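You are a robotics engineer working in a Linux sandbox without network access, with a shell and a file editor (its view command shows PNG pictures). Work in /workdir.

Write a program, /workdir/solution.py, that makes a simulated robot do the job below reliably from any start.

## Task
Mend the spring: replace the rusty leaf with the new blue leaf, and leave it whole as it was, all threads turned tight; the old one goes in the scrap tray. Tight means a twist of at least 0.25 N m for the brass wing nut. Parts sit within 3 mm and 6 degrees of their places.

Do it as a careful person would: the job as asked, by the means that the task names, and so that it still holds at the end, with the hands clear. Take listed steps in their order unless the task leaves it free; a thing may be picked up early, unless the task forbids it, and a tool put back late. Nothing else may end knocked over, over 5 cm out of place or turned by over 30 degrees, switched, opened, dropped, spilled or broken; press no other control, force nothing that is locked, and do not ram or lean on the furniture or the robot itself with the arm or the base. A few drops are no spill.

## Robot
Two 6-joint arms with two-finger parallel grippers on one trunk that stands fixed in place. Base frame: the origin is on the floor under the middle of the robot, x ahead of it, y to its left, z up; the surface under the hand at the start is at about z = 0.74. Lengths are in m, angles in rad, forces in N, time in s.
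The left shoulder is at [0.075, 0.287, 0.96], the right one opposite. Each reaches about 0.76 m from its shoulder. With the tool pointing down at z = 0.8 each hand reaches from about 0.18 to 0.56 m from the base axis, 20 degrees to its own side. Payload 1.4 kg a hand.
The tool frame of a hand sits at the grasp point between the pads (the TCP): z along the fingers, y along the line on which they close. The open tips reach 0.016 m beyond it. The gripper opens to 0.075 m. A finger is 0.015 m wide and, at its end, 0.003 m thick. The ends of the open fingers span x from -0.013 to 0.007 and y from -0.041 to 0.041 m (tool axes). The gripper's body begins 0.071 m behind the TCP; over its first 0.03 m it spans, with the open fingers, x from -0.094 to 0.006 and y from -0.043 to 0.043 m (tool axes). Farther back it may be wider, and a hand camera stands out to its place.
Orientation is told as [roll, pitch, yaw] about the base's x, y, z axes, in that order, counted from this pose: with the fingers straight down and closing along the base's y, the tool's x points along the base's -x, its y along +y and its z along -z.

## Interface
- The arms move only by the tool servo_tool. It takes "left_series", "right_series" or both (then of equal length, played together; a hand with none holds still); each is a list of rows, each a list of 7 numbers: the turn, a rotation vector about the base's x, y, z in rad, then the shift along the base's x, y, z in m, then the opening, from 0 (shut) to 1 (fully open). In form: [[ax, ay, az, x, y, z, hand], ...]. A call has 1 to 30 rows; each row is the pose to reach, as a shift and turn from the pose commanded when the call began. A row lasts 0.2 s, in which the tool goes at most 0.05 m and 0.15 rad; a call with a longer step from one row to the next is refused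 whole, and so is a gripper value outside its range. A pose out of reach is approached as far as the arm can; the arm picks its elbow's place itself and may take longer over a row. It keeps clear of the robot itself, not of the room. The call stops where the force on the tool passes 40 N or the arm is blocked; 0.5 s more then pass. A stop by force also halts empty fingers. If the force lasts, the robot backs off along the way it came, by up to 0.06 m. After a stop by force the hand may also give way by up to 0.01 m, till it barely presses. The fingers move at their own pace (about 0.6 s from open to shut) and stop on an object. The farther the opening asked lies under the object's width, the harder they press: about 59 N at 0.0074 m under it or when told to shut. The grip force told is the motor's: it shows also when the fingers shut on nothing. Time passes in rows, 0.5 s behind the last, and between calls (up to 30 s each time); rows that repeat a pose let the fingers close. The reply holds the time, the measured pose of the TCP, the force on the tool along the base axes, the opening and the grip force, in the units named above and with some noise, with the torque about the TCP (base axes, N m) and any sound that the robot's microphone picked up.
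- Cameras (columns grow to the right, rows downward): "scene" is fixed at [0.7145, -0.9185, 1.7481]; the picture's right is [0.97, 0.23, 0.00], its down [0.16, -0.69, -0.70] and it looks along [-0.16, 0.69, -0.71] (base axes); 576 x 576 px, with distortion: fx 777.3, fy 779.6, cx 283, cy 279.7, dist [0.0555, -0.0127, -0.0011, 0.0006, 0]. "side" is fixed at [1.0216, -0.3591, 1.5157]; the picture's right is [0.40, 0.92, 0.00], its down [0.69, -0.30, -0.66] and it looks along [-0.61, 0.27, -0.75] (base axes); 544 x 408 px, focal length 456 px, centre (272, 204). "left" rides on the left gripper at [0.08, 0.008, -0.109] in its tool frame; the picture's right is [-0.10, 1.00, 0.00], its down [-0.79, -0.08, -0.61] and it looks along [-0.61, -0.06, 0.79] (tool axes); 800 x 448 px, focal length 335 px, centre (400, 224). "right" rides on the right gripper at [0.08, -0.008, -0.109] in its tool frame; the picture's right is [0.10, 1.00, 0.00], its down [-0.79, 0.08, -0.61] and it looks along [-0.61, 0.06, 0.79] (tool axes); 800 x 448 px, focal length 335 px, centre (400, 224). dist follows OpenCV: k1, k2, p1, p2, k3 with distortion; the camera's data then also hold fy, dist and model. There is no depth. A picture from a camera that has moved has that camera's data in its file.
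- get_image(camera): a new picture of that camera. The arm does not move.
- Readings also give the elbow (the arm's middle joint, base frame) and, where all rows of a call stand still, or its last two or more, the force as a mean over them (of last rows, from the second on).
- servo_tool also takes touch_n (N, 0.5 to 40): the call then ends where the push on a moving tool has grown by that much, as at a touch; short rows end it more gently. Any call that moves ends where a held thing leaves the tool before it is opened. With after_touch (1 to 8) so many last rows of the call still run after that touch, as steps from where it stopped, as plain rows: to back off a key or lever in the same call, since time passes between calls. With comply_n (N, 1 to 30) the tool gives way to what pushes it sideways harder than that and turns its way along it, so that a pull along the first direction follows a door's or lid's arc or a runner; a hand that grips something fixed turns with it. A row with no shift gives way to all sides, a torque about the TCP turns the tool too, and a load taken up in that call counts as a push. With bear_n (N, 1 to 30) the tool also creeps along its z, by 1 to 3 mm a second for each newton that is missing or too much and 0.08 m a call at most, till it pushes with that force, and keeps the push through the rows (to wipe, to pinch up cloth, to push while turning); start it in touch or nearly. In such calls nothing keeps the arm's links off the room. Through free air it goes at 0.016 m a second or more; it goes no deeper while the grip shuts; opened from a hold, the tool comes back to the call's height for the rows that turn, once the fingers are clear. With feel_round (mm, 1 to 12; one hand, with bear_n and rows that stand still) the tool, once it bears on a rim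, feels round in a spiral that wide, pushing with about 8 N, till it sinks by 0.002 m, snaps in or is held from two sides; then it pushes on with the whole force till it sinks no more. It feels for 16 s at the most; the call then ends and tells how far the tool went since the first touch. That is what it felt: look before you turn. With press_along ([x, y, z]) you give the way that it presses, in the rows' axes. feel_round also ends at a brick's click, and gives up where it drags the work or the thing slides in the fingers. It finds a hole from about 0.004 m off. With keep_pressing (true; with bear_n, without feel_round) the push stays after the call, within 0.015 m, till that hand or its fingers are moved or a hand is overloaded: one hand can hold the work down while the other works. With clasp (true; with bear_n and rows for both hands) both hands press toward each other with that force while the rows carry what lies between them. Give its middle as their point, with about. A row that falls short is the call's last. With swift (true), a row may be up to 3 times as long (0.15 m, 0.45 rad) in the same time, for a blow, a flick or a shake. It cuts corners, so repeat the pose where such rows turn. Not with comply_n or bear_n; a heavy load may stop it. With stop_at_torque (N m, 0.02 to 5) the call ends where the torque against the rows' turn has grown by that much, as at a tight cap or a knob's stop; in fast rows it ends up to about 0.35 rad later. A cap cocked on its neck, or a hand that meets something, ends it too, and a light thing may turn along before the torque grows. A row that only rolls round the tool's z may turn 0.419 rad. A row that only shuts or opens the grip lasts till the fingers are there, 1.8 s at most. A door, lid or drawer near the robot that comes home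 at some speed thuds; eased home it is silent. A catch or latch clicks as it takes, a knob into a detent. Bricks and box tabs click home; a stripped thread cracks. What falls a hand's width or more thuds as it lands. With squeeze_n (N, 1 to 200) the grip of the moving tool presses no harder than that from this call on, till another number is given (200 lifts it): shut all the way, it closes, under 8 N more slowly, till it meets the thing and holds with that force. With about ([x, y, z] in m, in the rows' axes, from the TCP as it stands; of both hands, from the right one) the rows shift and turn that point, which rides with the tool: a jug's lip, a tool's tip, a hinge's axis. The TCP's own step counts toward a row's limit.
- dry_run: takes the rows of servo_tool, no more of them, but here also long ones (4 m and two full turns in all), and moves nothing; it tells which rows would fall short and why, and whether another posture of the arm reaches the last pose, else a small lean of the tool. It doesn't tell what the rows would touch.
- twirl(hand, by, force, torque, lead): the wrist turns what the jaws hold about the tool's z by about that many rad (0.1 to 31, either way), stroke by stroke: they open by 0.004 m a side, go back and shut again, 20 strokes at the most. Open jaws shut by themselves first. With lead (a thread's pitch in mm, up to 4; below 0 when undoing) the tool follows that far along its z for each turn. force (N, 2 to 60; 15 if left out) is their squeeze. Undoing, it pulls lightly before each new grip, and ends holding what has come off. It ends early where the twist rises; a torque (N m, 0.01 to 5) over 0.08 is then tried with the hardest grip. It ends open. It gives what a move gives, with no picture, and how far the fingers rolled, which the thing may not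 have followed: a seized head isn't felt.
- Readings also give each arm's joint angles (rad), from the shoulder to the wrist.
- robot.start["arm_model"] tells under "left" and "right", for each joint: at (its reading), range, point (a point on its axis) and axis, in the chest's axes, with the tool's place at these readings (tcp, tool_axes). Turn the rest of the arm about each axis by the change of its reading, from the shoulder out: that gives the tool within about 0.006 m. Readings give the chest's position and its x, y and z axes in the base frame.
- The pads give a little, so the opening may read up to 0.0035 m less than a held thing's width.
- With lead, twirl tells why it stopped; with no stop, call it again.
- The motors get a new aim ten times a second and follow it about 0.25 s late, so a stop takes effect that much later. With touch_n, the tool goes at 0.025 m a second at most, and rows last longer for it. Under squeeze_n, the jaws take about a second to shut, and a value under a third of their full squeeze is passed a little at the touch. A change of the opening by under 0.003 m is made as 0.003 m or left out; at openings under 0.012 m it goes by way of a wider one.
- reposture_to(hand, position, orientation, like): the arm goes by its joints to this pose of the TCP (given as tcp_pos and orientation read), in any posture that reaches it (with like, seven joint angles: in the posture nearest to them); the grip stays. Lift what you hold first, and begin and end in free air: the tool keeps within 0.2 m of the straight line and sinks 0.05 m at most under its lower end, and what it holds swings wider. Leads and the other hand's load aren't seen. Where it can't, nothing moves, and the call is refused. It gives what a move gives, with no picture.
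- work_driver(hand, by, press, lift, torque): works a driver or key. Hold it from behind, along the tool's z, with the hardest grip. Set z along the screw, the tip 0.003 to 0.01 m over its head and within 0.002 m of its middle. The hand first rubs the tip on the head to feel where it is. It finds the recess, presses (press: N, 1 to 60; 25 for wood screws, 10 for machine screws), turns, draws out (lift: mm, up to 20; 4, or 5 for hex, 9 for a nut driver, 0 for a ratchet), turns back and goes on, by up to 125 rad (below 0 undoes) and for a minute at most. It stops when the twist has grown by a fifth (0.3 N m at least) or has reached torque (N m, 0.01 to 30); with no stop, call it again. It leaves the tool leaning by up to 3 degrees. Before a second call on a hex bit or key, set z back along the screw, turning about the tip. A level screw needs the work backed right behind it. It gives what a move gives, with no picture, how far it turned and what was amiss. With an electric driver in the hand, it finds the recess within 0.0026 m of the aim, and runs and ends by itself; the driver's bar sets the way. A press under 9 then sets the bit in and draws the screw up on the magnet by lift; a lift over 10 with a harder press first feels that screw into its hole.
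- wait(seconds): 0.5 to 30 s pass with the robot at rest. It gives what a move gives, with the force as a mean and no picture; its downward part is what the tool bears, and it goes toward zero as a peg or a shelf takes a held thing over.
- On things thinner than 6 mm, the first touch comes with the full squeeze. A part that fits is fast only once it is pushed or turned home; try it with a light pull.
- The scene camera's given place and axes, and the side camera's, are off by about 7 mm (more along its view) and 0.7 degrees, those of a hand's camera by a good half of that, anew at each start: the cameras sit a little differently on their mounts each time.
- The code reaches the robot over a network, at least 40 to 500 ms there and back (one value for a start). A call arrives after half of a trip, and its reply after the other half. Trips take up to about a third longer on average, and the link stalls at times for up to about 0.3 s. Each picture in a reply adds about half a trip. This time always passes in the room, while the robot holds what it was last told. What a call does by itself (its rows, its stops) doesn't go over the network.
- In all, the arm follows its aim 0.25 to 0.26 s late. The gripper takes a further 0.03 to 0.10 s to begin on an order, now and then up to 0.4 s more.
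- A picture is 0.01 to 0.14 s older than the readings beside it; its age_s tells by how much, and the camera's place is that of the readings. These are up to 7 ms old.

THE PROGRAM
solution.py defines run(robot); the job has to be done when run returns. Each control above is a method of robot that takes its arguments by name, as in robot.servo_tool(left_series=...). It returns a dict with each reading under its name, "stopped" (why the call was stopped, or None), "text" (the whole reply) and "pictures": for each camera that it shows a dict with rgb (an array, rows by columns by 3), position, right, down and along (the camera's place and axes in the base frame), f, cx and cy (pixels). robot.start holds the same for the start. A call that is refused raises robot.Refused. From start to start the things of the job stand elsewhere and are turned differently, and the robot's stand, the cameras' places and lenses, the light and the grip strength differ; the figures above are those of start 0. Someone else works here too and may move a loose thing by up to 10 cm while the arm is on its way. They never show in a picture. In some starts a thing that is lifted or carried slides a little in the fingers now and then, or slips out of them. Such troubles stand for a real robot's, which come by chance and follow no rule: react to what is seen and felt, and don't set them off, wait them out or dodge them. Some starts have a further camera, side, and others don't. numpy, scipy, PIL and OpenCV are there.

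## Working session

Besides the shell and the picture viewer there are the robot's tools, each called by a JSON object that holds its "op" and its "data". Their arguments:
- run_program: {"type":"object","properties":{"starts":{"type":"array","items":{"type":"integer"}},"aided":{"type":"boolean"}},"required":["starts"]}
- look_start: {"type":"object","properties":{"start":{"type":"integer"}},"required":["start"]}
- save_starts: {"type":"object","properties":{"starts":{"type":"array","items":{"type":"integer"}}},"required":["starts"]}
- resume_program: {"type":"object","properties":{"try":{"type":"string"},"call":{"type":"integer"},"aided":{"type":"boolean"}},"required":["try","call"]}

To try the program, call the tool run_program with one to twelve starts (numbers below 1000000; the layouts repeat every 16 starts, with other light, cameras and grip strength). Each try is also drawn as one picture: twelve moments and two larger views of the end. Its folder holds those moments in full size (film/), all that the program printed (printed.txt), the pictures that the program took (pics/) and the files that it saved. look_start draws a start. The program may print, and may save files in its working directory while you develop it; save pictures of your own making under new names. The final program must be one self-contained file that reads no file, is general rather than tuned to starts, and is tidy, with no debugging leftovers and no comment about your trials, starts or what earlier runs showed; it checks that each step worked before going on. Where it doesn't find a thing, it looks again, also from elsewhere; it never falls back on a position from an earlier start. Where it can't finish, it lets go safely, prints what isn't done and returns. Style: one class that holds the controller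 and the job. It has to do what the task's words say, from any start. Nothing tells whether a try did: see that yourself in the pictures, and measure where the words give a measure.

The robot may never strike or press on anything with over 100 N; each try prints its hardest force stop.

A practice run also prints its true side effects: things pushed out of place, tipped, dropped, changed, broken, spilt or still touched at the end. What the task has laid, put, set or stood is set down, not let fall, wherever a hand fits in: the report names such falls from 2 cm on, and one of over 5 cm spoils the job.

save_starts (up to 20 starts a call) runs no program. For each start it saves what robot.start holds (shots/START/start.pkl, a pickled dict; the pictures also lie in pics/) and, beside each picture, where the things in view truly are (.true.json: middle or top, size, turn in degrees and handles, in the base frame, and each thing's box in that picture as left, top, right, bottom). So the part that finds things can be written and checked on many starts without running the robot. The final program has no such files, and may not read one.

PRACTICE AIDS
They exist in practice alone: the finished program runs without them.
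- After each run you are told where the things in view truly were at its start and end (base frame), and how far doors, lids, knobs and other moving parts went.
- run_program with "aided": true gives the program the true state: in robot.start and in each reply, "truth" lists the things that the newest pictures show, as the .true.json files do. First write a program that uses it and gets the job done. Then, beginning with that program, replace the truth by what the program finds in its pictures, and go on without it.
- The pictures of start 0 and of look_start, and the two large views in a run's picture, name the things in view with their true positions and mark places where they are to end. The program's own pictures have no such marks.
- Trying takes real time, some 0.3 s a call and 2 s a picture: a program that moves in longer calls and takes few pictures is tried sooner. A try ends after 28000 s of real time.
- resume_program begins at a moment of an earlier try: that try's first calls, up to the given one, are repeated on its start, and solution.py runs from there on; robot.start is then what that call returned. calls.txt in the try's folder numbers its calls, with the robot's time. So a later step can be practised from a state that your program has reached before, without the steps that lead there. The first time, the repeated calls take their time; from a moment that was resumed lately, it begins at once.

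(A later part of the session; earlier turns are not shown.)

```bash
cd /workdir; cat src/c_kin.py; cat src/e_job.py
```

```text
# ---------------------------------------------------------------- arms

JOINT_FRICTION = np.array([3.5, 11, 5, 5, 6, 5]) * 1e-3   # rad by which a joint trails its command
JOINT_STIFFNESS = np.array([80, 80, 80, 20, 10, 10]) * 1e3   # N mm per rad


def reading_pose(reply, hand):
    axes = Rotation.from_euler("xyz", reply[hand + "_orientation"]).as_matrix() @ np.diag([-1, 1, -1])
    return frame(axes, np.array(reply[hand + "_tcp_pos"]) * 1000)


def read_arm(start, hand):
    """An arm's joints in the base frame, and what the controller keeps about it."""
    model = {key: np.array(value) for key, value in start["arm_model"][hand].items()}
    real = norm(model["axis"], axis=1) > 0.5
    chest = frame(Rotation.from_matrix(np.array(start["chest axes"]).T).as_matrix(),
                  np.array(start["chest position"]) * 1000)
    axes = model["axis"][real] @ chest[:3, :3].T
    return SimpleNamespace(
        real=real, zero=model["at"][real], limits=model["range"][real].T,
        points=carry(chest, model["point"][real] * 1000), axes=axes / norm(axes, axis=1)[:, None],
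        tool=chest @ frame(Rotation.from_matrix(model["tool_axes"].T).as_matrix(), model["tcp"] * 1000),
        joints=model["at"][real], command=model["at"][real], lead=np.zeros(6), sag=np.zeros(6),
        aim=model["at"][real], travel=0.0, load=0.0, opening=FULL_OPENING, held=None, parked=False)


def forward(arm, joints):
    """The tool's pose as the motors tell it, and its Jacobian."""
    pose, points, axes = np.eye(4), [], []
    for point, axis, angle in zip(arm.points, arm.axes, joints - arm.zero):
        points.append(carry(pose, point))
        axes.append(pose[:3, :3] @ axis)
        swing = rotation(axis * angle)
        pose = pose @ frame(swing, point - swing @ point)
    pose, points, axes = pose @ arm.tool, np.array(points), np.array(axes)
    return pose, np.vstack([np.cross(axes, pose[:3, 3] - points).T, axes.T])


def inverse(arm, goal, joints):
    """The joint angles that come nearest to the goal, and by how much they miss it."""
    weights = np.array([1, 1, 1, 300, 300, 300])
    for _ in range(40):
        pose, jacobian = forward(arm, joints)
        error, jacobian = weights * gap(pose, goal), weights[:, None] * jacobian
        step = np.linalg.solve(jacobian.T @ jacobian + 40 * np.eye(6), jacobian.T @ error)
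        moved = np.clip(joints + step * 0.3 / max(0.3, np.abs(step).max()), *arm.limits)
        if np.abs(moved - joints).max() < 2e-5:
            break
        joints = moved
    return joints, norm(error)


def strain(arm, poses):
    """How near each tool pose in the base frame is to the arm's limits; infinite beyond them."""
    wrist = poses[:, :3, :3] @ (-44, 0, -166) + poses[:, :3, 3] - (*arm.points[0, :2], arm.points[1, 2])
    outward = wrist * (1, 1, 0) / norm(wrist[:, :2], axis=1)[:, None]
    sideways = np.cross((0, 0, 1), outward)
    hinge = np.cross(sideways, poses[:, :3, 2])
    hinge /= norm(hinge, axis=1)[:, None]
    pointing = np.cross(hinge, sideways)
    span = wrist - 74 * pointing - 20 * outward
    length = norm(span, axis=1)
    forearm = np.arcsin(span[:, 2] / length) - np.arccos(np.clip((length - 6200 / length) / 504, -1, 1))
    bend = np.degrees(forearm - np.arctan2(pointing[:, 2], (pointing * outward).sum(1)))
    roll = np.degrees(np.arccos(np.clip((hinge * poses[:, :3, 0]).sum(1), -1, 1)))
    cost = (np.maximum(length - 400, 0) / 60) ** 2 + (np.maximum(roll - 90, 0) / 15) ** 2
    return np.where((length < 503) & (length > 170) & (roll < 111) & (bend < 98), cost, np.inf)


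def error_basis(pose, jacobian):
    """How a step of the stand, of each joint and of the tool on its wrist moves the tool."""
    stand = np.eye(6)
    stand[:3, 3:] = np.cross(np.eye(3), pose[:3, 3]).T
    return np.hstack([stand, jacobian, np.kron(np.eye(2), pose[:3, :3])])


def error_variances(node, others):
    """How much of each term of error_basis a posture shares with the others."""
    same_arm = np.array([other.hand == node.hand for other in others])[:, None]
    same_load = np.array([other.load == node.load for other in others])[:, None]
    apart = norm(np.array([other.joints for other in others]) - node.joints, axis=1)[:, None]
    since = np.abs(np.array([other.travel for other in others]) - node.travel)[:, None]
    near, recent = np.exp(-0.5 * (apart / 0.8) ** 2), np.exp(-since / 1.0)
    joints = np.radians([1.5, 1, 1, 2, 2, 2]) ** 2 + np.radians([0.2, 0.3, 0.3, 0.5, 0.5, 0.5]) ** 2 * near
    joints = joints + np.radians([0.02, 0.15, 0.15, 0.2, 0.1, 0.1]) ** 2 * same_load
    tool = np.diag(spread(2.5, 0.7)) + np.diag(spread(1.5, 0.3)) * near + np.diag(spread(0.4, 0.15)) * recent
    stand = np.tile(np.diag(spread((25, 25, 8), (0.5, 0.5, 3))), (len(others), 1))
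    return np.hstack([stand, joints * same_arm, tool * same_arm])


# ---------------------------------------------------------------- room

CELL = 4.0
AXES = (*[np.arange(-520, 521, CELL, np.float32)] * 2, np.arange(0, 300, CELL, np.float32))
AMPLE = 24.0
TRUNK = trunk_solid()


def stamp(field, shape, pose):
    """Enter a body in a field, which holds each cell's distance from the nearest thing."""
    normals = shape.normals @ pose[:3, :3].T
    planes = np.c_[normals, shape.offsets + normals @ pose[:3, 3]].astype(np.float32)
    for piece, corners in enumerate(shape.hulls):
        corners = carry(pose, corners)
        spans = tuple(slice(*np.searchsorted(axis, (along.min() - AMPLE, along.max() + AMPLE)))
                      for axis, along in zip(AXES, corners.T))
        x, y, z = np.ix_(*(axis[span] for axis, span in zip(AXES, spans)))
        distance = reduce(np.maximum, (a * x + b * y + (c * z - d) for a, b, c, d in planes[shape.piece == piece]))
        field[spans] = np.minimum(field[spans], distance)


def overhead(field):
    """The field for things that come down or go up: each cell counts what lies above it too."""
    return np.minimum.accumulate(field[..., ::-1], 2)[..., ::-1].copy()


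def clearance(field, poses, points):
    """For each pose, the least value that the field has at the points carried by it."""
    least = [np.zeros(0)]
    for first in range(0, len(poses), 2000):
        some = poses[first:first + 2000]
        places = some[:, :3, :3] @ points.T + some[:, :3, 3:] - [[axis[0]] for axis in AXES]
        least.append(ndimage.map_coordinates(field, places.transpose(1, 0, 2) / CELL, order=1, mode="nearest").min(1))
    return np.concatenate(least)


def crowding(room, least, enough):
    return np.where(room > least, 6 * (np.maximum(enough - room, 0) / (enough - least)) ** 2, np.inf)


def flood(start, costs):
    """The cheapest sum of costs from the start to each cell of a grid, by steps between neighbours."""
    while True:
        sums = np.minimum(start, ndimage.minimum_filter(start, 3, mode="nearest") + costs)
        if (sums == start).all():
            return sums
        start = sums


def trace_back(sums, cell):
    """The cells on the cheapest way from the start of a flood to this cell."""
    way, padded = [np.array(cell)], np.pad(sums, 1, constant_values=np.inf)
    while sums[tuple(way[0])] > 0:
        around = padded[tuple(slice(i, i + 3) for i in way[0])]
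        way.insert(0, way[0] + np.unravel_index(around.argmin(), around.shape) - 1)
    return np.array(way)

    # ------------------------------------------------------------ handling

    def sight(self, hand, name, reach):
        """Measure a part that is not in a hand, and search round its place if it has been moved."""
        view, part = self.look(hand), self.parts[name]
        if part.fitted:
            seen = any(self.measure(view, name, covariance) for covariance in part.play)
        else:
            seen = self.measure_lying(view, name, reach) or self.find_loose([view], name, part.pose[:2, 3], 140)
        if not seen:
            part.pose, part.fitted = None, False
        require(seen, f"the {name} is not where it was")

    def grasp(self, name, plan):
        """Take hold of a part. plan() gives the hand, the grip and its purpose, and is asked again if the part moved."""
        part = self.parts[name]
        for _ in range(5):
            self.find(name)
            hand, pinched, purpose = plan() or require(False, f"no hand can get at the {name}")
            arm, planned = self.arms[hand], part.pose
            self.park(*(other for other in HANDS if other != hand))
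            arm.opening = part.opening
            self.travel(hand, shift(z=24 if part.fitted else 70) @ part.pose @ pinched, 4.0 if part.fitted else 12.0)
            self.sight(hand, name, 30)
            if not part.fitted and near(part.pose, planned, 10, 8):
                self.move(hand, shift(z=24) @ part.pose @ pinched, tolerance=4.0)
                self.sight(hand, name, 6)
            if near(part.pose, planned, 10, 25 if name == "nut" else 8):
                break
        else:
            require(False, f"the {name} doesn't stay in its place")
        self.move(hand, part.pose @ pinched, tolerance=(2, 2, 1.2), stride=8.0)
        self.set_opening(hand, 0)
        # The jaws centre the part between them; along their faces it stays as it lay.
        part.pose = nudge(inv(pinched), gap(inv(pinched), inv(self.tool(hand)) @ part.pose) * (1, 0, 1, 0, 1, 0))
        arm.held = name
        require(self.holding(hand), f"the {name} is not well between the fingers")
        return hand, purpose

    def holding(self, hand):
        arm = self.arms[hand]
        return abs(arm.width - self.parts[arm.held].width) < 2.5

    def release(self, hand):
        arm = self.arms[hand]
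        part = self.parts[arm.held]
        part.pose, arm.held, arm.load = self.place_of(arm.held), None, 0.0
        self.set_opening(hand, part.opening)

    def rise(self, hand, height=35.0):
        self.move(hand, shift(z=height) @ self.tool(hand), stride=10.0)

    def aim_held(self, hand, pose):
        """The tool's pose that puts the held part at this pose."""
        return pose @ inv(self.parts[self.arms[hand].held].pose)

    def lift_out(self, hand):
        """Draw the held part out of the spring, or lift it off the table."""
        arm = self.arms[hand]
        part = self.parts[arm.held]
        arm.load = part.weight
        self.move(hand, (part.way_out if part.fitted else shift(z=35)) @ self.tool(hand), stride=5.0)
        part.fitted = False

    def set_down(self, hand, goal, sink=3.0):
        """Lower the held part till the support bears it, let go, and see that it stays."""
        arm, name = self.arms[hand], self.arms[hand].held
        self.move(hand, self.aim_held(hand, shift(z=6) @ goal), tolerance=4.0, stride=6.0)
        arm.load = 0.0
        self.press(hand, self.aim_held(hand, shift(z=-sink) @ goal))
        self.release(hand)
        self.rise(hand)
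        self.sight(hand, name, 10)

    def lay(self, hand, goal):
        self.travel(hand, self.aim_held(hand, shift(z=25) @ goal))
        self.measure_held(hand)
        self.set_down(hand, goal)

    def seek(self, hand, start, push, needed):
        """Push the held part along from its start pose; where it doesn't get in as far as needed, try beside."""
        name, along = self.arms[hand].held, np.array(push) / norm(push)
        for offset in AIMS @ [(1, 0, 0), np.cross(along, (1, 0, 0))]:
            self.move(hand, self.aim_held(hand, start), tolerance=2.5, stride=6.0)
            self.measure_held(hand)
            aim = self.aim_held(hand, shift(*offset) @ start)
            self.move(hand, aim, tolerance=0.8 + 1.5 * np.abs(along))
            self.press(hand, shift(*push) @ aim, stride=2.0)
            self.measure_held(hand)
            if gap(start, self.place_of(name))[:3] @ along > needed:
                return
        require(False, f"the {name} doesn't go in")

    def drag(self, name):
        hand, way = self.grasp(name, partial(self.plan_drag, name))
        arm, part = self.arms[hand], self.parts[name]
        arm.load = part.weight * 125 / (125 + norm(part.pose[:3, 3]))
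        self.move(hand, *(self.aim_held(hand, shift(z=DRAG_LIFT) @ pose) for pose in way), stride=8.0)
        self.set_down(hand, way[-1], 1.0)

    def free(self, name):
        """Slide a leaf out from under what keeps it from being lifted."""
        for _ in range(6):
            self.find(name)
            if self.parts[name].fitted or self.choose(name, self.destinations(name)) or self.choose(name, *self.free_spots(name)):
                return
            self.drag(name)
        require(False, f"the {name} can't be got free")

    def plan_pick(self, name, goals, costs=0.0):
        """As choose, with a deeper grip where the part lies on the table."""
        part, plan = self.parts[name], self.choose(name, goals, costs)
        if plan and not part.fitted and "leaf" in name:
            plan[1] = shift(z=5.7 - min(11, part.rest_height - 2.5)) @ plan[1]
        return plan

    def plan_aside(self, name):
        spot = self.parts[name].spot
        return (spot is not None and self.plan_pick(name, spot[None])) or self.plan_pick(name, *self.free_spots(name))

    def put_aside(self, name):
        hand, goal = self.grasp(name, partial(self.plan_aside, name))
        self.lift_out(hand)
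        self.lay(hand, goal)
        self.parts[name].spot = None

    def fetch(self, name):
        """Pick a part up with a grip that gets it to its destination, by way of other places if need be."""
        for _ in range(4):
            self.find(name)
            if self.choose(name, self.destinations(name)):
                hand, goal = self.grasp(name, lambda: self.plan_pick(name, self.destinations(name)))
                self.lift_out(hand)
                return hand, goal
            if self.plan_aside(name):
                self.put_aside(name)
            else:
                self.drag(name)
        require(False, f"the {name} can't be brought to its place")

    # ------------------------------------------------------------ the nut

    def on_nut(self, yaw, height):
        return shift(z=height) @ turn("z", yaw) @ self.strokes.grip

    def sweep(self, start, end, height):
        """Tool poses that turn the nut from one yaw to another and follow its thread."""
        yaws = np.linspace(start, end, int(abs(end - start) / 7) + 2)[1:]
        return [self.on_nut(yaw, height + (yaw - start) / 360 * NUT_PITCH) for yaw in yaws]

    def grip_nut(self, begin, sense):
        """Grip the nut's hub across its wings, as near to the yaw begin as they allow. Gives the yaw and the height."""
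        nut = self.parts["nut"]

        def plan():
            yaw = begin + sense * max((sense * (heading(nut.pose) - begin) + 25) % 180 - 25, 0)
            return self.strokes.hand, inv(nut.pose) @ self.on_nut(yaw, nut.pose[2, 3]), yaw

        return self.grasp("nut", plan)[1], self.place_of("nut")[2, 3]

    def unscrew(self):
        hand, nut = self.strokes.hand, self.parts["nut"]
        for _ in range(24):
            if not nut.fitted:
                return
            yaw, height = self.grip_nut(self.strokes.low, 1)
            self.press(hand, *self.sweep(yaw, self.strokes.high, height + 1), stride=30.0)
            if height > 97:
                self.press(hand, self.on_nut(self.strokes.high, height + 25))
                if self.place_of("nut")[2, 3] > height + 12:
                    self.lift_out(hand)
                    self.measure_held(hand)
                    self.lay(hand, self.plan_aside("nut")[2])
                    nut.spot = None
                    return
                self.press(hand, self.on_nut(self.strokes.high, height))
            self.release(hand)
        require(False, "the nut doesn't come off")

    def twist(self, hand):
        """The torque with which the resting hand turns the nut clockwise."""
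        self.take_readings(self.robot.wait(seconds=0.5))
        return self.reply[hand + "_moment"][2]

    def screw_on(self):
        hand, nut, low = self.strokes.hand, self.parts["nut"], self.strokes.low
        for _ in range(30):
            if nut.fitted:
                yaw, height = self.grip_nut(self.strokes.high, -1)
            else:
                goal = self.fetch("nut")[1]
                self.travel(hand, self.aim_held(hand, shift(z=20) @ goal))
                self.seek(hand, shift(z=5) @ goal, (0, 0, -15), 7)
                yaw, height, nut.fitted = self.strokes.high, 96, True
            stop = self.drive(hand, *self.sweep(yaw, low, height - 1), stop_at_torque=0.35)
            require(self.holding(hand), "the nut has slipped out")
            if stop and self.tighten(hand):
                return
            self.release(hand)
        require(False, "the nut doesn't get tight")

    def tighten(self, hand):
        """Turn the seated nut on in small steps. Tells whether it got tight before the stroke ran out."""
        low, height = self.strokes.low, self.place_of("nut")[2, 3]
        reached, twist = low + (heading(self.tool(hand) @ inv(self.strokes.grip)) - low + 90) % 360 - 90, 0
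        for yaw in np.arange(reached - 4, low - 16, -4):
            self.press(hand, self.on_nut(yaw, height - 1))
            twist = self.twist(hand)
            if twist > NUT_TIGHT:
                break
        if twist < 0.7 * NUT_TIGHT:
            return False
        self.press(hand, self.tool(hand))
        self.release(hand)
        self.rise(hand)
        self.sight(hand, "nut", 0)
        require(self.parts["nut"].pose[2, 3] < 93.5, "the nut jams above its seat")
        return True

    # ------------------------------------------------------------ the job

    def survey(self):
        pictures = self.robot.start["pictures"]
        for hand in HANDS:
            self.calibrate_mount(hand, pictures[hand])
        require(self.find_stand(pictures), "the spring is nowhere to be seen")
        for hand in HANDS:
            self.look(hand, pictures[hand])
        views = self.survey_views()
        require(views[0].sure, "the spring is not where it seemed to be")
        for name in ("blue leaf", "tray"):
            require(self.find_loose(views, name, (0, -50), 430), f"the {name} is nowhere to be seen")

    def make_room(self):
        """Get the blue leaf to where it can be lifted, and keep a spot for each part that comes off."""
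        self.free("blue leaf")
        self.plan_strokes()
        for name in ("rusty leaf", "short leaf", "nut", "left pin", "right pin"):
            if name != "rusty leaf" or not self.choose(name, self.destinations(name)):
                self.parts[name].spot = (self.choose(name, *self.free_spots(name)) or [None])[-1]

    def take_off(self, name):
        if self.parts[name].fitted:
            self.put_aside(name)
        self.find(name)

    def scrap(self):
        name, tray = "rusty leaf", self.parts["tray"]
        hand, goal = self.fetch(name)
        inside = inv(tray.pose) @ goal
        self.travel(hand, self.aim_held(hand, shift(z=45) @ goal))
        view = self.measure_held(hand)
        if not self.measure_lying(view, "tray", 10):
            require(self.find_loose([view], "tray", tray.pose[:2, 3], 140), "the tray is not where it was")
        self.move(hand, self.aim_held(hand, shift(z=35) @ tray.pose @ inside))
        self.parts[name].rest_height += TRAY_FLOOR
        self.set_down(hand, tray.pose @ inside)

    def stack(self, name):
        hand, goal = self.fetch(name)
        part, above = self.parts[name], shift(z=BOLT_TOP + LEAF_THICKNESS + 5 - goal[2, 3]) @ goal
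        # Over the bolt the leaf hides the spring from the camera, so the hand first looks from beside it.
        self.travel(hand, self.aim_held(hand, shift(y=-45, z=10) @ above))
        self.measure_held(hand)
        self.seek(hand, above, (0, 0, -16), 8)
        part.fitted = True
        self.set_down(hand, goal)
        require(near(part.pose, goal, 2.5, 3), f"the {name} doesn't sit in its place")

    def insert(self, name):
        hand, part = self.fetch(name)[0], self.parts[name]
        at = partial(shift, part.home[0, 3], z=PIN_HOLE_Z)
        self.travel(hand, self.aim_held(hand, at(-106)))
        self.seek(hand, at(-97), (0, 20, 0), 11)
        part.fitted = True
        self.seek(hand, at(-60), (0, 24, 0), 17)
        self.press(hand, self.tool(hand))
        self.release(hand)
        self.rise(hand)
        self.sight(hand, name, 0)
        require(near(part.pose, part.home, 2.5, 6), f"the {name} is not home")

    def steps(self):
        return [("look the bench over", self.survey),
                ("make room", self.make_room),
                ("take out the left pin", partial(self.take_off, "left pin")),
                ("take out the right pin", partial(self.take_off, "right pin")),
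                ("take off the nut", self.unscrew),
                ("take off the short leaf", partial(self.take_off, "short leaf")),
                ("put the rusty leaf in the tray", self.scrap),
                ("put on the blue leaf", partial(self.stack, "blue leaf")),
                ("put on the short leaf", partial(self.stack, "short leaf")),
                ("screw the nut tight", self.screw_on),
                ("put in the left pin", partial(self.insert, "left pin")),
                ("put in the right pin", partial(self.insert, "right pin")),
                ("move the hands clear", partial(self.park, *HANDS))]
```

```bash
cd /workdir; cat src/d_ctl.py
```

```text
def require(condition, trouble):
    if not condition:
        raise RuntimeError(trouble)


class SpringMender:
    """Steers the arms by what the cameras see, and does the job with them."""

    def __init__(self, robot):
        self.robot = robot
        self.arms = {hand: read_arm(robot.start, hand) for hand in HANDS}
        self.base = np.eye(4)
        self.sightings = []
        self.votes = np.zeros((2, len(AXES[0]), len(AXES[1])))
        self.take_readings(robot.start)
        leaf = dict(width=35.0, opening=53.0, way_out=shift(z=35), play=[spread((0.7, 0.7, 1.5), (1, 1, 3))], grips=[
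            (lean / 25, pinch((0, 0, -5.7), yaw, lean)) for yaw in (0, 180) for lean in (0, 10, 18, 25, 31, 36, 40)])
        pin = dict(width=13.0, opening=31.0, way_out=shift(y=-65), rest_height=7.0,
                   play=[spread((0.5, 2, 0.4), (0.7, 3, 1)), spread((1, 25, 1), 3)], grips=[
            (abs(lean - 30) / 10, pinch((0, 6, -4.5), 90, lean)) for lean in (25, 30, 35, 40)])
        self.parts = {
            "stand": self.part(stand_solid(), np.eye(4)),
            "rusty leaf": self.part(leaf_solid(130, RUST), shift(z=84), weight=5.6, rest_height=17.4, **leaf),
            "short leaf": self.part(leaf_solid(85, DARK), shift(z=92), weight=3.7, rest_height=11.2, **leaf),
            "blue leaf": self.part(leaf_solid(130, BLUE), shift(z=84), False, weight=5.6, rest_height=17.4, **leaf),
            "nut": self.part(nut_solid(), shift(z=92), width=20.0, opening=62.0, way_out=shift(z=30),
                             play=[spread((0.3, 0.3, 1.5), (0.5, 0.5, 10)), spread((0.5, 0.5, 3), (1, 1, 50))]),
            "left pin": self.part(pin_solid(), shift(-CLIP_X, PIN_HOME_Y, 82.5) @ turn("x", 1.8), **pin),
            "right pin": self.part(pin_solid(), shift(CLIP_X, PIN_HOME_Y, 82.5) @ turn("x", 1.8), **pin),
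            "tray": self.part(tray_solid(), None, False)}

    @staticmethod
    def part(shape, home, fitted=True, weight=0.0, rest_height=0.0, **handling):
        """A thing of the job. Its pose counts from the tool while it is held, and is None while unknown."""
        return SimpleNamespace(shape=shape, home=home, fitted=fitted, pose=home if fitted else None, spot=None,
                               weight=weight, rest_height=rest_height, **handling)

    # ------------------------------------------------------------ where the hands are

    def take_readings(self, reply):
        self.reply = reply
        for hand, arm in self.arms.items():
            arm.width = reply[hand + "_grip_width"] * 1000
            self.set_joints(hand, reading_pose(reply, hand), np.array(reply[hand + "_joint angles"])[arm.real])

    def set_joints(self, hand, reading, near):
        arm = self.arms[hand]
        joints = inverse(arm, reading, near)[0]
        arm.travel += norm(joints - arm.joints)
        arm.joints = joints

    def node(self, hand, joints):
        """A posture of an arm, with the tool's pose as the motors tell it."""
        arm = self.arms[hand]
        pose, jacobian = forward(arm, joints)
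        pose = self.base @ pose
        return SimpleNamespace(hand=hand, joints=joints, load=arm.load, pose=pose,
                               travel=arm.travel + norm(joints - arm.joints),
                               basis=error_basis(pose, np.kron(np.eye(2), self.base[:3, :3]) @ jacobian))

    def shared_error(self, node, others):
        bases = np.array([other.basis for other in others])
        return np.einsum("af,nf,nbf->anb", node.basis, error_variances(node, others), bases).reshape(6, -1)

    def learn(self, node, true_pose, covariance):
        """Add a sighting to the Gaussian process that tells how far the motors' readings are off."""
        node.error, node.noise = gap(node.pose, true_pose), covariance + spread(0.1, 0.03)
        self.sightings = self.sightings[:10] + self.sightings[10:][-110:] + [node]
        gram = np.vstack([self.shared_error(each, self.sightings) for each in self.sightings])
        for i, each in enumerate(self.sightings):
            gram[6 * i:6 * i + 6, 6 * i:6 * i + 6] += each.noise
        self.precision = inv(gram)
        weights = self.precision @ np.concatenate([each.error for each in self.sightings])
        self.terms = np.array([w @ each.basis for w, each in zip(weights.reshape(-1, 6), self.sightings)])

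    def error_terms(self, node):
        if not self.sightings:
            return np.zeros(node.basis.shape[1])
        return (error_variances(node, self.sightings) * self.terms).sum(0)

    def doubt(self, node):
        covariance = self.shared_error(node, [node])
        if self.sightings:
            shared = self.shared_error(node, self.sightings)
            covariance = covariance - shared @ self.precision @ shared.T
        return (covariance + covariance.T) / 2

    def robot_frame(self):
        """Where the robot's base stands, by all sightings so far."""
        return nudge(np.eye(4), self.error_terms(self.node("left", self.arms["left"].joints))[:6]) @ self.base

    def tool(self, hand, joints=None):
        """The true pose of the tool, now or at other joint angles."""
        node = self.node(hand, self.arms[hand].joints if joints is None else joints)
        return nudge(node.pose, node.basis @ self.error_terms(node))

    def joints_for(self, hand, goal, joints):
        """The joint angles, near the given ones, that truly bring the tool to the goal."""
        for _ in range(4):
            before, node = joints, self.node(hand, joints)
            reading = inv(self.base) @ nudge(goal, -node.basis @ self.error_terms(node))
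            joints = inverse(self.arms[hand], reading, joints)[0]
            if np.abs(joints - before).max() < 0.004:
                break
        return joints

    # ------------------------------------------------------------ moving

    def play(self, hand, commands, **options):
        """Send the arm through these joint angles. Tells why it stopped, if it did."""
        arm = self.arms[hand]
        for first in range(0, len(commands), 30):
            start = forward(arm, arm.command)[0]
            steps = [gap(start, forward(arm, joints)[0]) for joints in commands[first:first + 30]]
            rows = [[*step[3:].tolist(), *(step[:3] / 1000).tolist(), arm.opening / FULL_OPENING] for step in steps]
            self.take_readings(self.robot.servo_tool(**{hand + "_series": rows}, **options))
            if self.reply["stopped"]:
                arm.command, arm.lead = arm.joints, -arm.sag
                return self.reply["stopped"]
            if "out of reach" in self.reply["text"]:
                arm.command = arm.joints + commands[-1] - arm.aim
                return f"the {hand} hand fell short"
            arm.command = commands[first + len(rows) - 1]
        return None

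    def drive(self, hand, *goals, stride=30.0, **options):
        """Go through the goals in straight lines, leading each joint by its friction, sag and load."""
        arm = self.arms[hand]
        arm.parked = False
        pose, joints, commands = self.tool(hand), arm.joints, [arm.command]
        for goal in goals:
            way = gap(pose, goal)
            count = max(int(max(norm(way[:3]) / stride, norm(way[3:]) / 0.13)) + 1, 3 // len(goals))
            for share in np.arange(1, count + 1) / count:
                arm.aim = self.joints_for(hand, nudge(pose, way * share), joints)
                change, joints = (arm.aim - joints) / JOINT_FRICTION, arm.aim
                arm.lead = arm.lead + (np.sign(change) * JOINT_FRICTION - arm.lead) * (1 - np.exp(-0.7 * abs(change)))
                command = arm.aim + arm.lead + arm.sag + arm.load * forward(arm, joints)[1][2] / JOINT_STIFFNESS
                step = gap(forward(arm, commands[-1])[0], forward(arm, command)[0])
                pieces = int(max(norm(step[:3]) / 44, norm(step[3:]) / 0.14)) + 1
                commands += list(np.linspace(commands[-1], command, pieces + 1)[1:])
            pose = goal
        return self.play(hand, commands[1:] + commands[-1:], **options)

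    def press(self, hand, *goals, stride=4.0):
        """Drive toward a pose that something may keep the hand from."""
        stop = self.drive(hand, *goals, stride=stride)
        require(not stop, stop)

    def move(self, hand, *goals, tolerance=12.0, stride=30.0):
        """Drive through free air, then correct the last pose. Tells whether it came within the tolerance."""
        arm = self.arms[hand]
        sag, misses = arm.sag, []
        while len(misses) < 3 or (len(misses) < 10 and min(misses[-3:]) < 4):
            self.press(hand, *(goals[-1:] if misses else goals), stride=stride)
            short = np.clip(arm.aim - arm.joints, -0.03, 0.03)
            arm.sag, arm.lead = arm.sag + 0.2 * short, arm.lead + 0.4 * short
            off = gap(self.tool(hand), goals[-1])
            if norm(off[:3] / tolerance) < 1 and norm(off[3:]) < 0.015 + 0.004 * np.max(tolerance):
                return True
            misses.append(norm(off[:3]))
        arm.sag, arm.lead = sag, arm.lead + arm.sag - sag
        require(misses[-1] < 15, f"something is in the {hand} hand's way")
        return False

    def set_opening(self, hand, opening):
        arm = self.arms[hand]
        arm.opening = float(opening)
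        self.play(hand, [arm.command])

    def travel(self, hand, goal, tolerance=12.0):
        """Move to the goal in an arc that passes over all that stands between."""
        arm, start = self.arms[hand], self.tool(hand)
        way = gap(start, goal)
        count = int(max(norm(way[:2]) / 22, norm(way[3:]) / 0.11)) + 2
        route = np.array([self.tool(hand, joints) for joints in
                          np.linspace(arm.joints, self.joints_for(hand, goal, arm.zero), count)])
        route[:, 2, 3] = np.linspace(start[2, 3], goal[2, 3], count)
        points, field = hand_points(hand, max(arm.opening, arm.width)), overhead(self.obstacles(arm.held))
        if arm.held:
            points = np.vstack([points, carry(self.parts[arm.held].pose, self.parts[arm.held].shape.points)])
        for _ in range(30):
            route[(clearance(field, route, points) < 18) & (route[:, 2, 3] < 180), 2, 3] += 6
        route[:, 2, 3] = np.maximum(route[:, 2, 3], np.minimum(ndimage.maximum_filter1d(route[:, 2, 3], 5), 185))
        robot = self.robot_frame()
        for _ in range(12):
            beyond = np.isinf(strain(arm, inv(robot) @ route))
            inward = carry(robot, arm.points[0])[:2] - route[beyond, :2, 3]
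            route[beyond, :2, 3] += 3 * inward / norm(inward, axis=1)[:, None]
        return self.move(hand, *route, goal, tolerance=tolerance)

    def park(self, *hands):
        for hand in hands:
            if not self.arms[hand].parked:
                self.travel(hand, self.robot_frame() @ grip((275, 365 if hand == "left" else -365, 1000), 0, 3), 25.0)
                self.arms[hand].parked = True

    # ------------------------------------------------------------ seeing

    def place_of(self, name):
        for hand, arm in self.arms.items():
            if arm.held == name:
                return self.tool(hand) @ self.parts[name].pose
        return self.parts[name].pose

    def bodies(self, view):
        """All that is known to stand before the camera, in its frame."""
        bodies = {name: (part.shape, inv(view.pose) @ self.place_of(name))
                  for name, part in self.parts.items() if part.pose is not None}
        bodies["trunk"] = (TRUNK, inv(view.pose) @ self.robot_frame())
        if view.camera in HANDS:
            arm = self.arms[view.camera]
            bodies["gripper"] = (gripper_solid(view.camera, arm.width), inv(arm.mount))
        return bodies

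    def picture(self, camera):
        return self.robot.get_image(camera=camera)["pictures"][camera]

    def calibrate_mount(self, hand, picture):
        """Find how the camera sits on its hand from the outline of the open fingers."""
        arm, view = self.arms[hand], read_picture(picture)
        arm.told_mount = inv(forward(arm, arm.joints)[0]) @ view.told
        shape = gripper_solid(hand, arm.width)
        view.size = view.size - (0, 18)
        points, across = outline(view, {"gripper": (shape, inv(arm.told_mount))}, ["gripper"], 3.0)
        bright = np.maximum(np.clip((view.shade.mean(2) - 135) / 25, 0, 1), 1 - view.maps[DARK] * 3).clip(0, 1)
        best = np.zeros(3)
        for span, blur in ((12, 5), (3, 2), (1, 1)):
            grid = np.stack(np.meshgrid(*[np.linspace(-span, span, 13)] * 3), -1).reshape(-1, 3)
            offsets = best + grid * (0.8, 0.8, 1.5)
            image, pixels = cv2.GaussianBlur(bright, (0, 0), blur), project(view, points + offsets[:, None])
            contrast = pick(image, pixels + 1.5 * blur * across) - pick(image, pixels - 1.5 * blur * across)
            best = offsets[contrast.mean(1).argmax()]
        anchor = shift(*best)
        result = fit(view, {"gripper": (shape, anchor @ inv(arm.told_mount))}, ["gripper"], anchor, spread(3, 0.45))
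        arm.mount = arm.told_mount @ inv(anchor @ nudge(np.eye(4), result.step))
        return result.agreement > 0.4

    def find_stand(self, pictures):
        """Set the frame of the stand from the picture that shows the whole spring best."""
        whole = {name: (part.shape, part.pose) for name, part in self.parts.items() if part.fitted}
        found = []
        for camera, picture in pictures.items():
            view = read_picture(picture)
            view.pose, nothing = shift(z=-TABLE_HEIGHT) @ view.told, np.zeros(view.size[::-1], bool)
            place, score = spot(view, whole, (450, 0), 450, nothing, nothing)
            found.append((score * (0.75 if camera in HANDS else 1), place))
        score, place = max(found, key=lambda each: each[0])
        self.base, self.sightings = inv(shift(z=TABLE_HEIGHT) @ place), []
        return score > 0.17

    def look(self, camera, picture=None):
        """Take a picture, and measure the camera's pose by the spring wherever that shows in it."""
        view = read_picture(picture or self.picture(camera))
        view.camera = camera
        if camera in HANDS:
            arm = self.arms[camera]
            self.set_joints(camera, view.told @ inv(arm.told_mount), arm.joints)
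            node, pivot = self.node(camera, arm.joints), self.tool(camera)
            view.pose, covariance = pivot @ arm.mount, 2 * self.doubt(node) + spread(1.5, 0.5)
        else:
            pivot, covariance = np.eye(4), spread((20, 20, 12), (0.8, 0.8, 2.5))
            view.pose = self.robot_frame() @ view.told
        bodies, anchor = self.bodies(view), shift(*pivot[:3, 3])
        world = [name for name in bodies if name not in ("gripper", *(arm.held for arm in self.arms.values()))]
        result = fit(view, bodies, [name for name in world if name in self.parts and self.parts[name].fitted],
                     inv(view.pose) @ anchor, covariance, world)
        view.sure = result.agreement > 0.45 and len(result.points) > 200
        if view.sure:
            correction = anchor @ inv(nudge(np.eye(4), result.step)) @ inv(anchor)
            view.pose = correction @ view.pose
            if camera in HANDS:
                self.learn(node, correction @ pivot, inv(result.information + inv(covariance)))
                view.pose = self.tool(camera) @ arm.mount
        if camera in HANDS and self.sightings:
            shown = np.float32(~cover(view, self.bodies(view).values()))
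            self.votes += [plan_view(view, image, (0, 0), AXES[0][-1], CELL, 0).T
                           for image in (shown * view.maps[WOOD], shown)]
        return view

    def measure(self, view, name, covariance):
        """Refine the pose of a part from a picture. Tells whether the part showed there."""
        bodies, part = self.bodies(view), self.parts[name]
        result = fit(view, bodies, [name], bodies[name][1], covariance)
        part.quality = result.agreement * result.score
        seen = result.agreement > 0.45 and result.score > 0.65
        if seen:
            part.pose = part.pose @ nudge(np.eye(4), result.step)
        return seen

    def measure_lying(self, view, name, reach):
        """Refine the pose of a part that lies level, at most about this far from where it is thought to be."""
        part = self.parts[name]
        part.pose = level(*part.pose[:2, 3], part.rest_height, heading(part.pose))[0]
        return self.measure(view, name, spread((reach / 2, reach / 2, 0.3), (0.2, 0.2, 2 + reach / 4)))

    def measure_held(self, hand):
        """Look how the held part sits between the fingers, where it may have slid or tipped."""
        name, view = self.arms[hand].held, self.look(hand)
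        axes = np.kron(np.eye(2), self.parts[name].pose[:3, :3])
        require(any(self.measure(view, name, axes.T @ spread((slide, 0.7, slide), (1.5, tip, 2.5)) @ axes)
                    for slide, tip in ((2, 3), (7, 10))), f"the {name} is not where it was in the hand")
        return view

    def find_loose(self, views, name, middle, radius):
        """Search the table round the middle for a part. Tells whether it was found."""
        part, found = self.parts[name], []
        before, lying = part.pose, shift(z=part.rest_height)
        for view in views:
            part.pose = None
            others = self.bodies(view)
            hidden = cover(view, [others.pop(each) for each in ("gripper", "trunk") if each in others])
            found.append((*spot(view, {name: (part.shape, lying)}, middle, radius, hidden, cover(view, others.values())), view))
        for place, score, view in sorted(found, key=lambda each: -each[1]):
            part.pose = place @ lying
            if score > 0.3 and self.measure_lying(view, name, 24 if name == "tray" else 12):
                return True
        part.pose = before
        return False

    def survey_views(self):
        """Pictures of the whole table: from above the spring, to either side, and then from all cameras."""
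        self.park("right")
        views = []
        for pose in (grip((-70, -20, 210), heading(self.base), 10),
                     self.robot_frame() @ grip((290, 270, 990), -75, -15),
                     self.robot_frame() @ grip((270, 380, 990), 100, -15)):
            self.travel("left", pose)
            views.append(self.look("left"))
        self.park("left")
        return views + [self.look(camera) for camera in self.robot.start["pictures"]]

    def find(self, name):
        """Make sure that the place of a loose part is known."""
        require(self.parts[name].pose is not None or self.find_loose(self.survey_views(), name, (0, -50), 430),
                f"the {name} is nowhere to be seen")

    # ------------------------------------------------------------ planning

    def table(self):
        """For each cell of the plan, whether it is known to be table top: bare, or under a known thing."""
        wood, shown = (ndimage.uniform_filter(votes, 3) for votes in self.votes)
        top = (wood > 0.45 * shown) & (shown > 0.2)
        for name, part in self.parts.items():
            if part.pose is not None and all(arm.held != name for arm in self.arms.values()):
                cells = (carry(part.pose, part.shape.corners)[:, 1::-1] - AXES[0][0]) / CELL
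                outline = cv2.convexHull(cells.round().astype(np.int32))
                top |= ndimage.binary_dilation(cv2.fillConvexPoly(np.zeros(top.shape), outline, 1), iterations=3)
        regions = ndimage.label(ndimage.binary_opening(ndimage.binary_closing(top, iterations=2), iterations=3))[0]
        return ndimage.binary_fill_holes(regions == regions[len(regions) // 2, len(regions) // 2])

    def obstacles(self, without=None, spots=False):
        """The field of distances to all but one part, and if asked to the spots kept for the others."""
        field = np.full([len(axis) for axis in AXES], AMPLE, np.float32)
        # What hides the table behind the spring is taken for the instruction card, which leans back.
        card = ndimage.distance_transform_edt(self.table() | (AXES[1] < 48)) * CELL
        for k in np.flatnonzero(AXES[2] < 280):
            back = int(0.45 * k)
            field[:, back:, k] = np.minimum(card[:, :card.shape[1] - back], AMPLE)
        stamp(field, TRUNK, self.robot_frame())
        for name, part in self.parts.items():
            for pose in (part.pose, part.spot if spots else None):
                if pose is not None and name != without:
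                    stamp(field, part.shape, pose)
        return field

    def effort(self, field, hand, tools, opening, way_out=None):
        """What each tool pose costs in strain and crowding, coming from above; infinite where it can't be had."""
        robot, points = inv(self.robot_frame()), hand_points(hand, opening)
        ends = [tools] if way_out is None else [tools, way_out @ tools]
        cost = np.max([strain(self.arms[hand], robot @ end) for end in (*ends, shift(z=35) @ tools)], 0)
        for end in ends:
            able = np.isfinite(cost)
            cost[able] += crowding(clearance(field, end[able], points), 2, 16) / len(ends)
        return cost

    def ways(self, name, few, many, grips=None):
        """For each hand and grip: the effort of carrying the part between the best of few poses and each of many."""
        part, field = self.parts[name], overhead(self.obstacles(name))

        def effort(hand, pinched, poses):
            on_spring = poses[:, 2, 3].min() > 60
            cost = np.zeros(len(poses))
            if not on_spring:
                cost += crowding(clearance(field, shift(z=10) @ poses, part.shape.points), 5, 10)
            able = np.isfinite(cost)
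            cost[able] = self.effort(field, hand, poses[able] @ pinched, part.opening,
                                     part.way_out if on_spring else None)
            return cost

        for hand, (cost, pinched) in grips or [(hand, each) for hand in HANDS for each in part.grips]:
            cost += effort(hand, pinched, few).min()
            if np.isfinite(cost) and len(many):
                yield hand, pinched, cost + effort(hand, pinched, many)

    def onward(self, name, poses, goals):
        """The least effort of carrying the part from each of the poses to one of the goals."""
        return np.min([np.full(len(poses), np.inf), *(costs for _, _, costs in self.ways(name, goals, poses))], 0)

    def choose(self, name, goals, costs=0.0):
        """The hand, the grip and the goal for carrying the part with the least effort, if it can be done."""
        grips = [(hand, (0.0, inv(self.parts[name].pose))) for hand, arm in self.arms.items() if arm.held == name]
        plans = [((costs + efforts).min(), hand, pinched, goals[(costs + efforts).argmin()])
                 for hand, pinched, efforts in self.ways(name, self.place_of(name)[None], goals, grips)]
        cost, *plan = min(plans, key=lambda each: each[0], default=(np.inf,))
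        return plan if np.isfinite(cost) else None

    def resting(self, name, poses):
        """What it costs to leave the part at each pose, so near the table's edge."""
        margins = np.float32(ndimage.distance_transform_edt(self.table()) * CELL)[..., None]
        return crowding(clearance(margins, poses, self.parts[name].shape.corners), 5, 20)

    def free_spots(self, name):
        """Places on the table to lay the part, and their costs: those from which it gets on easily cost less."""
        part = self.parts[name]
        x, y, yaw = np.meshgrid(np.arange(-420, 421, 14), np.arange(-252, 253, 12), np.arange(0, 360, 15))
        spots = level(x, y, part.rest_height, yaw)
        costs = norm(spots[:, :2, 3] - self.place_of(name)[:2, 3], axis=1) / 120 + self.resting(name, spots)
        spots, costs = spots[np.isfinite(costs)], costs[np.isfinite(costs)]
        costs += crowding(clearance(overhead(self.obstacles(name, True)), spots, part.shape.points), 12, AMPLE)
        spots, costs = spots[np.isfinite(costs)], costs[np.isfinite(costs)]
        few = np.random.default_rng(0).permutation(len(spots))[:3000]
        return spots[few], costs[few] + np.minimum(self.onward(name, spots[few], self.destinations(name)), 100)

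    def destinations(self, name):
        """The poses at which a part may end."""
        part = self.parts[name]
        if name == "rusty leaf":
            x, y, yaw = np.meshgrid((-14, 0, 14), (-10, 0, 10), (-4, 0, 4, 176, 180, 184))
            return self.parts["tray"].pose @ level(x, y, part.rest_height + TRAY_FLOOR, yaw)
        if name == "nut":
            return level(0, 0, BOLT_TOP, self.strokes.high + np.array([0, 180]))
        return part.home @ level(0, 0, 0, (0, 180) if "leaf" in name else 0)

    def plan_strokes(self):
        """Choose the hand, its lean and the half turn over which it works the nut."""
        nut, field, yaws, plans = self.parts["nut"], overhead(self.obstacles("nut")), np.arange(-270, 271, 5), []
        for hand in HANDS:
            for lean in (10, 15, 20, 25):
                costs = self.effort(field, hand, level(0, 0, 92, yaws) @ pinch(NUT_HUB, 0, lean), nut.opening)
                worst = ndimage.maximum_filter1d(costs, 37, mode="constant", cval=np.inf)
                plans.append((worst.min() + abs(lean - 15) / 10, hand, lean, yaws[worst.argmin()]))
        cost, hand, lean, middle = min(plans)
        require(np.isfinite(cost), "there is no room to turn the nut")
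        self.strokes = SimpleNamespace(hand=hand, grip=pinch(NUT_HUB, 0, lean), low=middle - 90, high=middle + 90)
        nut.grips = [(0.0, pinch(NUT_HUB, yaw, lean)) for yaw in (0, 180)]

    def plan_drag(self, name):
        """The hand, the grip and the way for sliding a leaf toward where it can be lifted."""
        part, field = self.parts[name], self.obstacles(name)
        x, y, yaw = np.meshgrid(*[np.arange(-200, 201, 10)] * 2, np.arange(-90, 91, 5), indexing="ij")
        poses = level(x + part.pose[0, 3], y + part.pose[1, 3], part.rest_height, yaw + heading(part.pose))
        start = len(poses) // 2
        # The leaf rides over the base plate, so only what stands higher than that is in its way.
        room = clearance(field[..., 3:9].min(2, keepdims=True), poses, part.shape.points)
        steps = 0.5 + crowding(room, min(2, room[start] - 1), 14)
        steps[(poses @ np.c_[part.shape.corners, np.ones(len(part.shape.corners))].T)[:, 1].min(1) < self.table_edge()] = np.inf
        field, ends = overhead(field), np.full(len(poses), np.inf)
        some = np.flatnonzero(np.isfinite(steps) & ((x % 20 == 0) & (y % 20 == 0) & (yaw % 10 == 0)).ravel())
        ends[some] = crowding(clearance(field, poses[some], part.shape.points), 12, AMPLE) + self.resting(name, poses[some])
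        some = np.flatnonzero(np.isfinite(ends))
        ends[some] += self.onward(name, poses[some], self.destinations(name))
        to_go = np.minimum(ends, flood(ends.reshape(x.shape), steps.reshape(x.shape)).ravel() + 10)
        plans = []
        for hand, along, yaw, lean in product(HANDS, (0, -35, 35, -70, 70, -100, 100), (0, 180), (-15, 0, 15, 30)):
            pinched = pinch((along, 0, 3 - part.rest_height), yaw, lean)
            effort = partial(self.effort, field, hand, opening=part.opening)
            cost = effort(poses[[start]] @ pinched)[0] + abs(lean) / 30 + abs(along) / 50
            if np.isfinite(cost):
                costs = np.where(np.isfinite(to_go), steps, np.inf)
                costs[np.isfinite(costs)] += effort(shift(z=DRAG_LIFT) @ poses[np.isfinite(costs)] @ pinched)
                sums = flood(np.where(np.arange(len(poses)) == start, 0, np.inf).reshape(x.shape), 0.15 * costs.reshape(x.shape))
                totals = cost / 3 + sums.ravel() + to_go
                if totals.min() < totals[start]:
                    way = trace_back(sums, np.unravel_index(totals.argmin(), x.shape))
                    plans.append((totals.min(), hand, pinched, poses[np.ravel_multi_index(way.T, x.shape)]))
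        return min(plans, key=lambda plan: plan[0], default=[None])[1:]

    def table_edge(self):
        return AXES[1][self.table().any(0).argmax()] + 5
```

```bash
cd /workdir; cat dev/h.py dev/j.py dev/lg.sh dev/use.sh dev/off.py
```

```text
"""dev harness: loads src, logs fits and moves"""
import sys,pickle,json,time,os,glob
sys.path.insert(0,'/workdir/dev')
SRC=''.join(open(f).read() for f in sorted(glob.glob('/workdir/src/*.py')))
open('/tmp/all_src.py','w').write(SRC)
exec(compile(SRC,'/tmp/all_src.py','exec'))
np.set_printoptions(precision=2,suppress=True,linewidth=200)
def fmt(P):
    return '(%.1f %.1f %.1f | %s)'%(*P[:3,3],' '.join('%.1f'%a for a in Rotation.from_matrix(P[:3,:3]).as_euler('xyz',True)))
def fg(g): return '[%.1f %.1f %.1f | %.2f %.2f %.2f]'%(*g[:3],*np.degrees(g[3:]))
_print=print;QUIET=[True]
def print(*a,**k):
    if QUIET[0]:
        with open('log.txt','a') as f: _print(*a,file=f)
    else: _print(*a,**k)
FITS=[];_fit=fit
def fit(view,bodies,names,anchor,cov,riders=()):
    t=time.time();r=_fit(view,bodies,names,anchor,cov,riders);
    print('    fit',getattr(view,'tag',''),names[0],'n',len(r.points),'score %.2f agree %.2f'%(r.score,r.agreement),fg(r.step),'%.1fs'%(time.time()-t))
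    if hasattr(view,'tag'):
        if not hasattr(view,'ov'): view.ov=cv2.resize((255*(view.rgb[:,:,::-1]/255.)**.8).astype(np.uint8),None,fx=2,fy=2,interpolation=cv2.INTER_CUBIC)
        for q in project(view,r.points): cv2.circle(view.ov,tuple(int(v*16) for v in (q+.5)*2-.5),14,(0,255,255) if 'stand' in names else (255,0,255),-1,cv2.LINE_AA,4)
        cv2.imwrite('ov_%s.jpg'%view.tag,view.ov,[1,88])
    return r
_rp=read_picture;TAG=[None]
def read_picture(p):
    v=_rp(p)
    if TAG[0]: v.tag=TAG[0];TAG[0]=None
    return v
class Spy:
    def __init__(s,r,n=0): s._r=r;s.start=r.start;s.Refused=getattr(r,'Refused',Exception);s.n=n;s.log=[]
    def __getattr__(s,name):
        f=getattr(s._r,name)
        def g(**k):
            s.n+=1;r=f(**k);s.log.append((s.n,name,k,{a:b for a,b in r.items() if a not in('pictures','arm_model')}));s.last=r;return r
        return g
class Dev(SpringMender):
    verbose=True
    def look(s,camera,picture=None):
        TAG[0]='%03d_%s'%(s.robot.n+(picture is None),camera);return super().look(camera,picture)
    def truth(s):
        T=s.robot.last.get('truth',[]) if hasattr(s.robot,'last') else []
        return T
    def learn(s,node,true_pose,cov):
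        if not hasattr(s,'allsight'): s.allsight=[]
        s.allsight.append(node);node.call=s.robot.n;super().learn(node,true_pose,cov)
    def measure(s,view,name,cov):
        if QUIET[0]: pickle.dump(({k:v for k,v in vars(view).items() if k not in('maps','shade','ov')},s.bodies(view),name,cov),open('m_%s_%s.pkl'%(view.tag,name.replace(' ','')),'wb'))
        r=super().measure(view,name,cov);print('    meas',name,r,fmt(s.place_of(name)),('in hand '+fmt(s.parts[name].pose)) if any(a.held==name for a in s.arms.values()) else '');return r
    def drive(s,hand,*goals,**k):
        r=super().drive(hand,*goals,**k)
        if s.verbose or r: print('  #%d t%.0f %s -> (%.0f %.0f %.0f) off'%(s.robot.n,s.reply['time'],hand[0],*goals[-1][:3,3]),fg(gap(goals[-1],s.tool(hand))),'F',(s.base[:3,:3]@s.reply[hand+'_force']).round(0),'M',(s.base[:3,:3]@s.reply[hand+'_moment']).round(2),'w %.1f'%s.arms[hand].width,r or '')
        return r
    def set_opening(s,hand,o):
        super().set_opening(hand,o);w=s.arms[hand].width;print('  #%d open %s %.0f -> %.1f f %.0f'%(s.robot.n,hand,o,w,s.reply[hand+'_grasp_force']));return w
    def checkpoint(s,name):
        print('== checkpoint',name,'call',s.robot.n)
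        pickle.dump((s.robot.n,{k:v for k,v in s.__dict__.items() if k!='robot'}),open('cp_%s.pkl'%name,'wb'))
    @classmethod
    def restore(cls,robot,path):
        n,d=pickle.load(open(path,'rb'));s=cls.__new__(cls);s.__dict__.update(d);s.robot=Spy(robot,n)
        fresh=SpringMender(type('R',(),{'start':pickle.load(open('/workdir/shots/0/start.pkl','rb'))}))
        for k,p in fresh.parts.items():
            for a in ('pose','fitted','spot','rest_height'): setattr(p,a,getattr(s.parts[k],a))
            if k=='nut' and hasattr(s.parts[k],'grips'): p.grips=s.parts[k].grips
        s.parts=fresh.parts
        for k,v in fresh.__dict__.items(): s.__dict__.setdefault(k,v)
        for h in HANDS:
            for k,v in vars(fresh.arms[h]).items(): vars(s.arms[h]).setdefault(k,v)
        return s
    def dump(s): pickle.dump((s.robot.log,getattr(s,'allsight',[]),s.base,s.arms),open('log.pkl','wb'))
"""run the steps one by one, with a checkpoint after each; resumes from /workdir/dev/from.txt if robot.start is not a true start"""
from h import *
from h import _print
import traceback
def run(robot):
    first=0
    if robot.start['time']>1:
        path,first=open('/workdir/dev/from.txt').read().split();first=int(first)
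        s=Dev.restore(robot,path)
    else: s=Dev(Spy(robot))
    try:
        for k,(title,step) in enumerate(s.steps()):
            if k<first: continue
            t=time.time();c=time.process_time();n=s.robot.n;print('=== step',k,title)
            step();s.checkpoint(str(k+1));_print('%d:#%d/%ds/%dcpu'%(k,s.robot.n,time.time()-t,time.process_time()-c),end=' ')
    except Exception as e:
        print(traceback.format_exc());_print('FAILED at call',s.robot.n,repr(e))
    finally: s.dump()
# lg.sh RUN FROM TO : log between two calls, compact
awk -v a=$2 -v b=$3 '/^  #/{n=substr($1,2)+0} /^    fit [0-9]/{n=substr($2,1,3)+0} n>=a&&n<=b' /workdir/runs/$1/log.txt | grep -v "^  File\|\^\^\|~~" | sed 's/^ *//;s/_left//;s/  */ /g;s/score /s/;s/agree /a/;s/ [0-9.]*s$//' | cut -c1-150
printf "import sys\nsys.path.insert(0,'/workdir/dev')\nfrom $1 import run\n" > /workdir/solution.py
from h import *
QUIET[0]=False
class NoRobot:
    start={}
def load(L,name='survey'):
    n=96+L if L>=4 else 112+L
    f=glob.glob('/workdir/runs/0[12]?_start%d/cp_%s.pkl'%(n,name))[0]
    s=Dev.restore(NoRobot(),f);fresh=SpringMender(type('R',(),{'start':pickle.load(open('/workdir/shots/%d/start.pkl'%L,'rb'))}))
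    for k,p in fresh.parts.items(): p.pose=s.parts[k].pose
    s.parts=fresh.parts
    for k,v in fresh.__dict__.items(): s.__dict__.setdefault(k,v)
    return s
def px(p): return np.c_[(p[:,0]+520)*.5,(380-p[:,1])*.5]
def plan(s,extra=()):
    t=s.table();f=s.obstacles()
    im=np.zeros(t.shape+(3,),np.uint8)+60;im[t]=(170,200,220);im[f[:,:,25]<1]=(120,120,120)
    im=cv2.resize(im.transpose(1,0,2)[::-1],None,fx=2,fy=2,interpolation=cv2.INTER_NEAREST)[70:70+370].copy()
    col={'stand':(0,120,0),'rusty leaf':(0,80,180),'short leaf':(0,0,0),'blue leaf':(255,60,0),'nut':(0,180,220),'left pin':(0,0,255),'right pin':(0,0,255),'tray':(255,255,255)}
    for n,p in s.parts.items():
        for P,th in((p.pose,-1),(p.spot,1)):
            if P is not None: cv2.drawContours(im,[cv2.convexHull(px(carry(P,p.shape.corners)).astype(np.int32))],0,col[n],th)
    for pts,c in extra: cv2.drawContours(im,[cv2.convexHull(px(pts).astype(np.int32))],0,c,1)
    return im
def stored(f):
    v,b,name,cov=pickle.load(open(f,'rb'));v=SimpleNamespace(**v);v.maps=material_maps(v.rgb);v.shade=np.sqrt(v.rgb.astype(np.float32)+4)*16;del v.tag
    return v,b,name,cov
```

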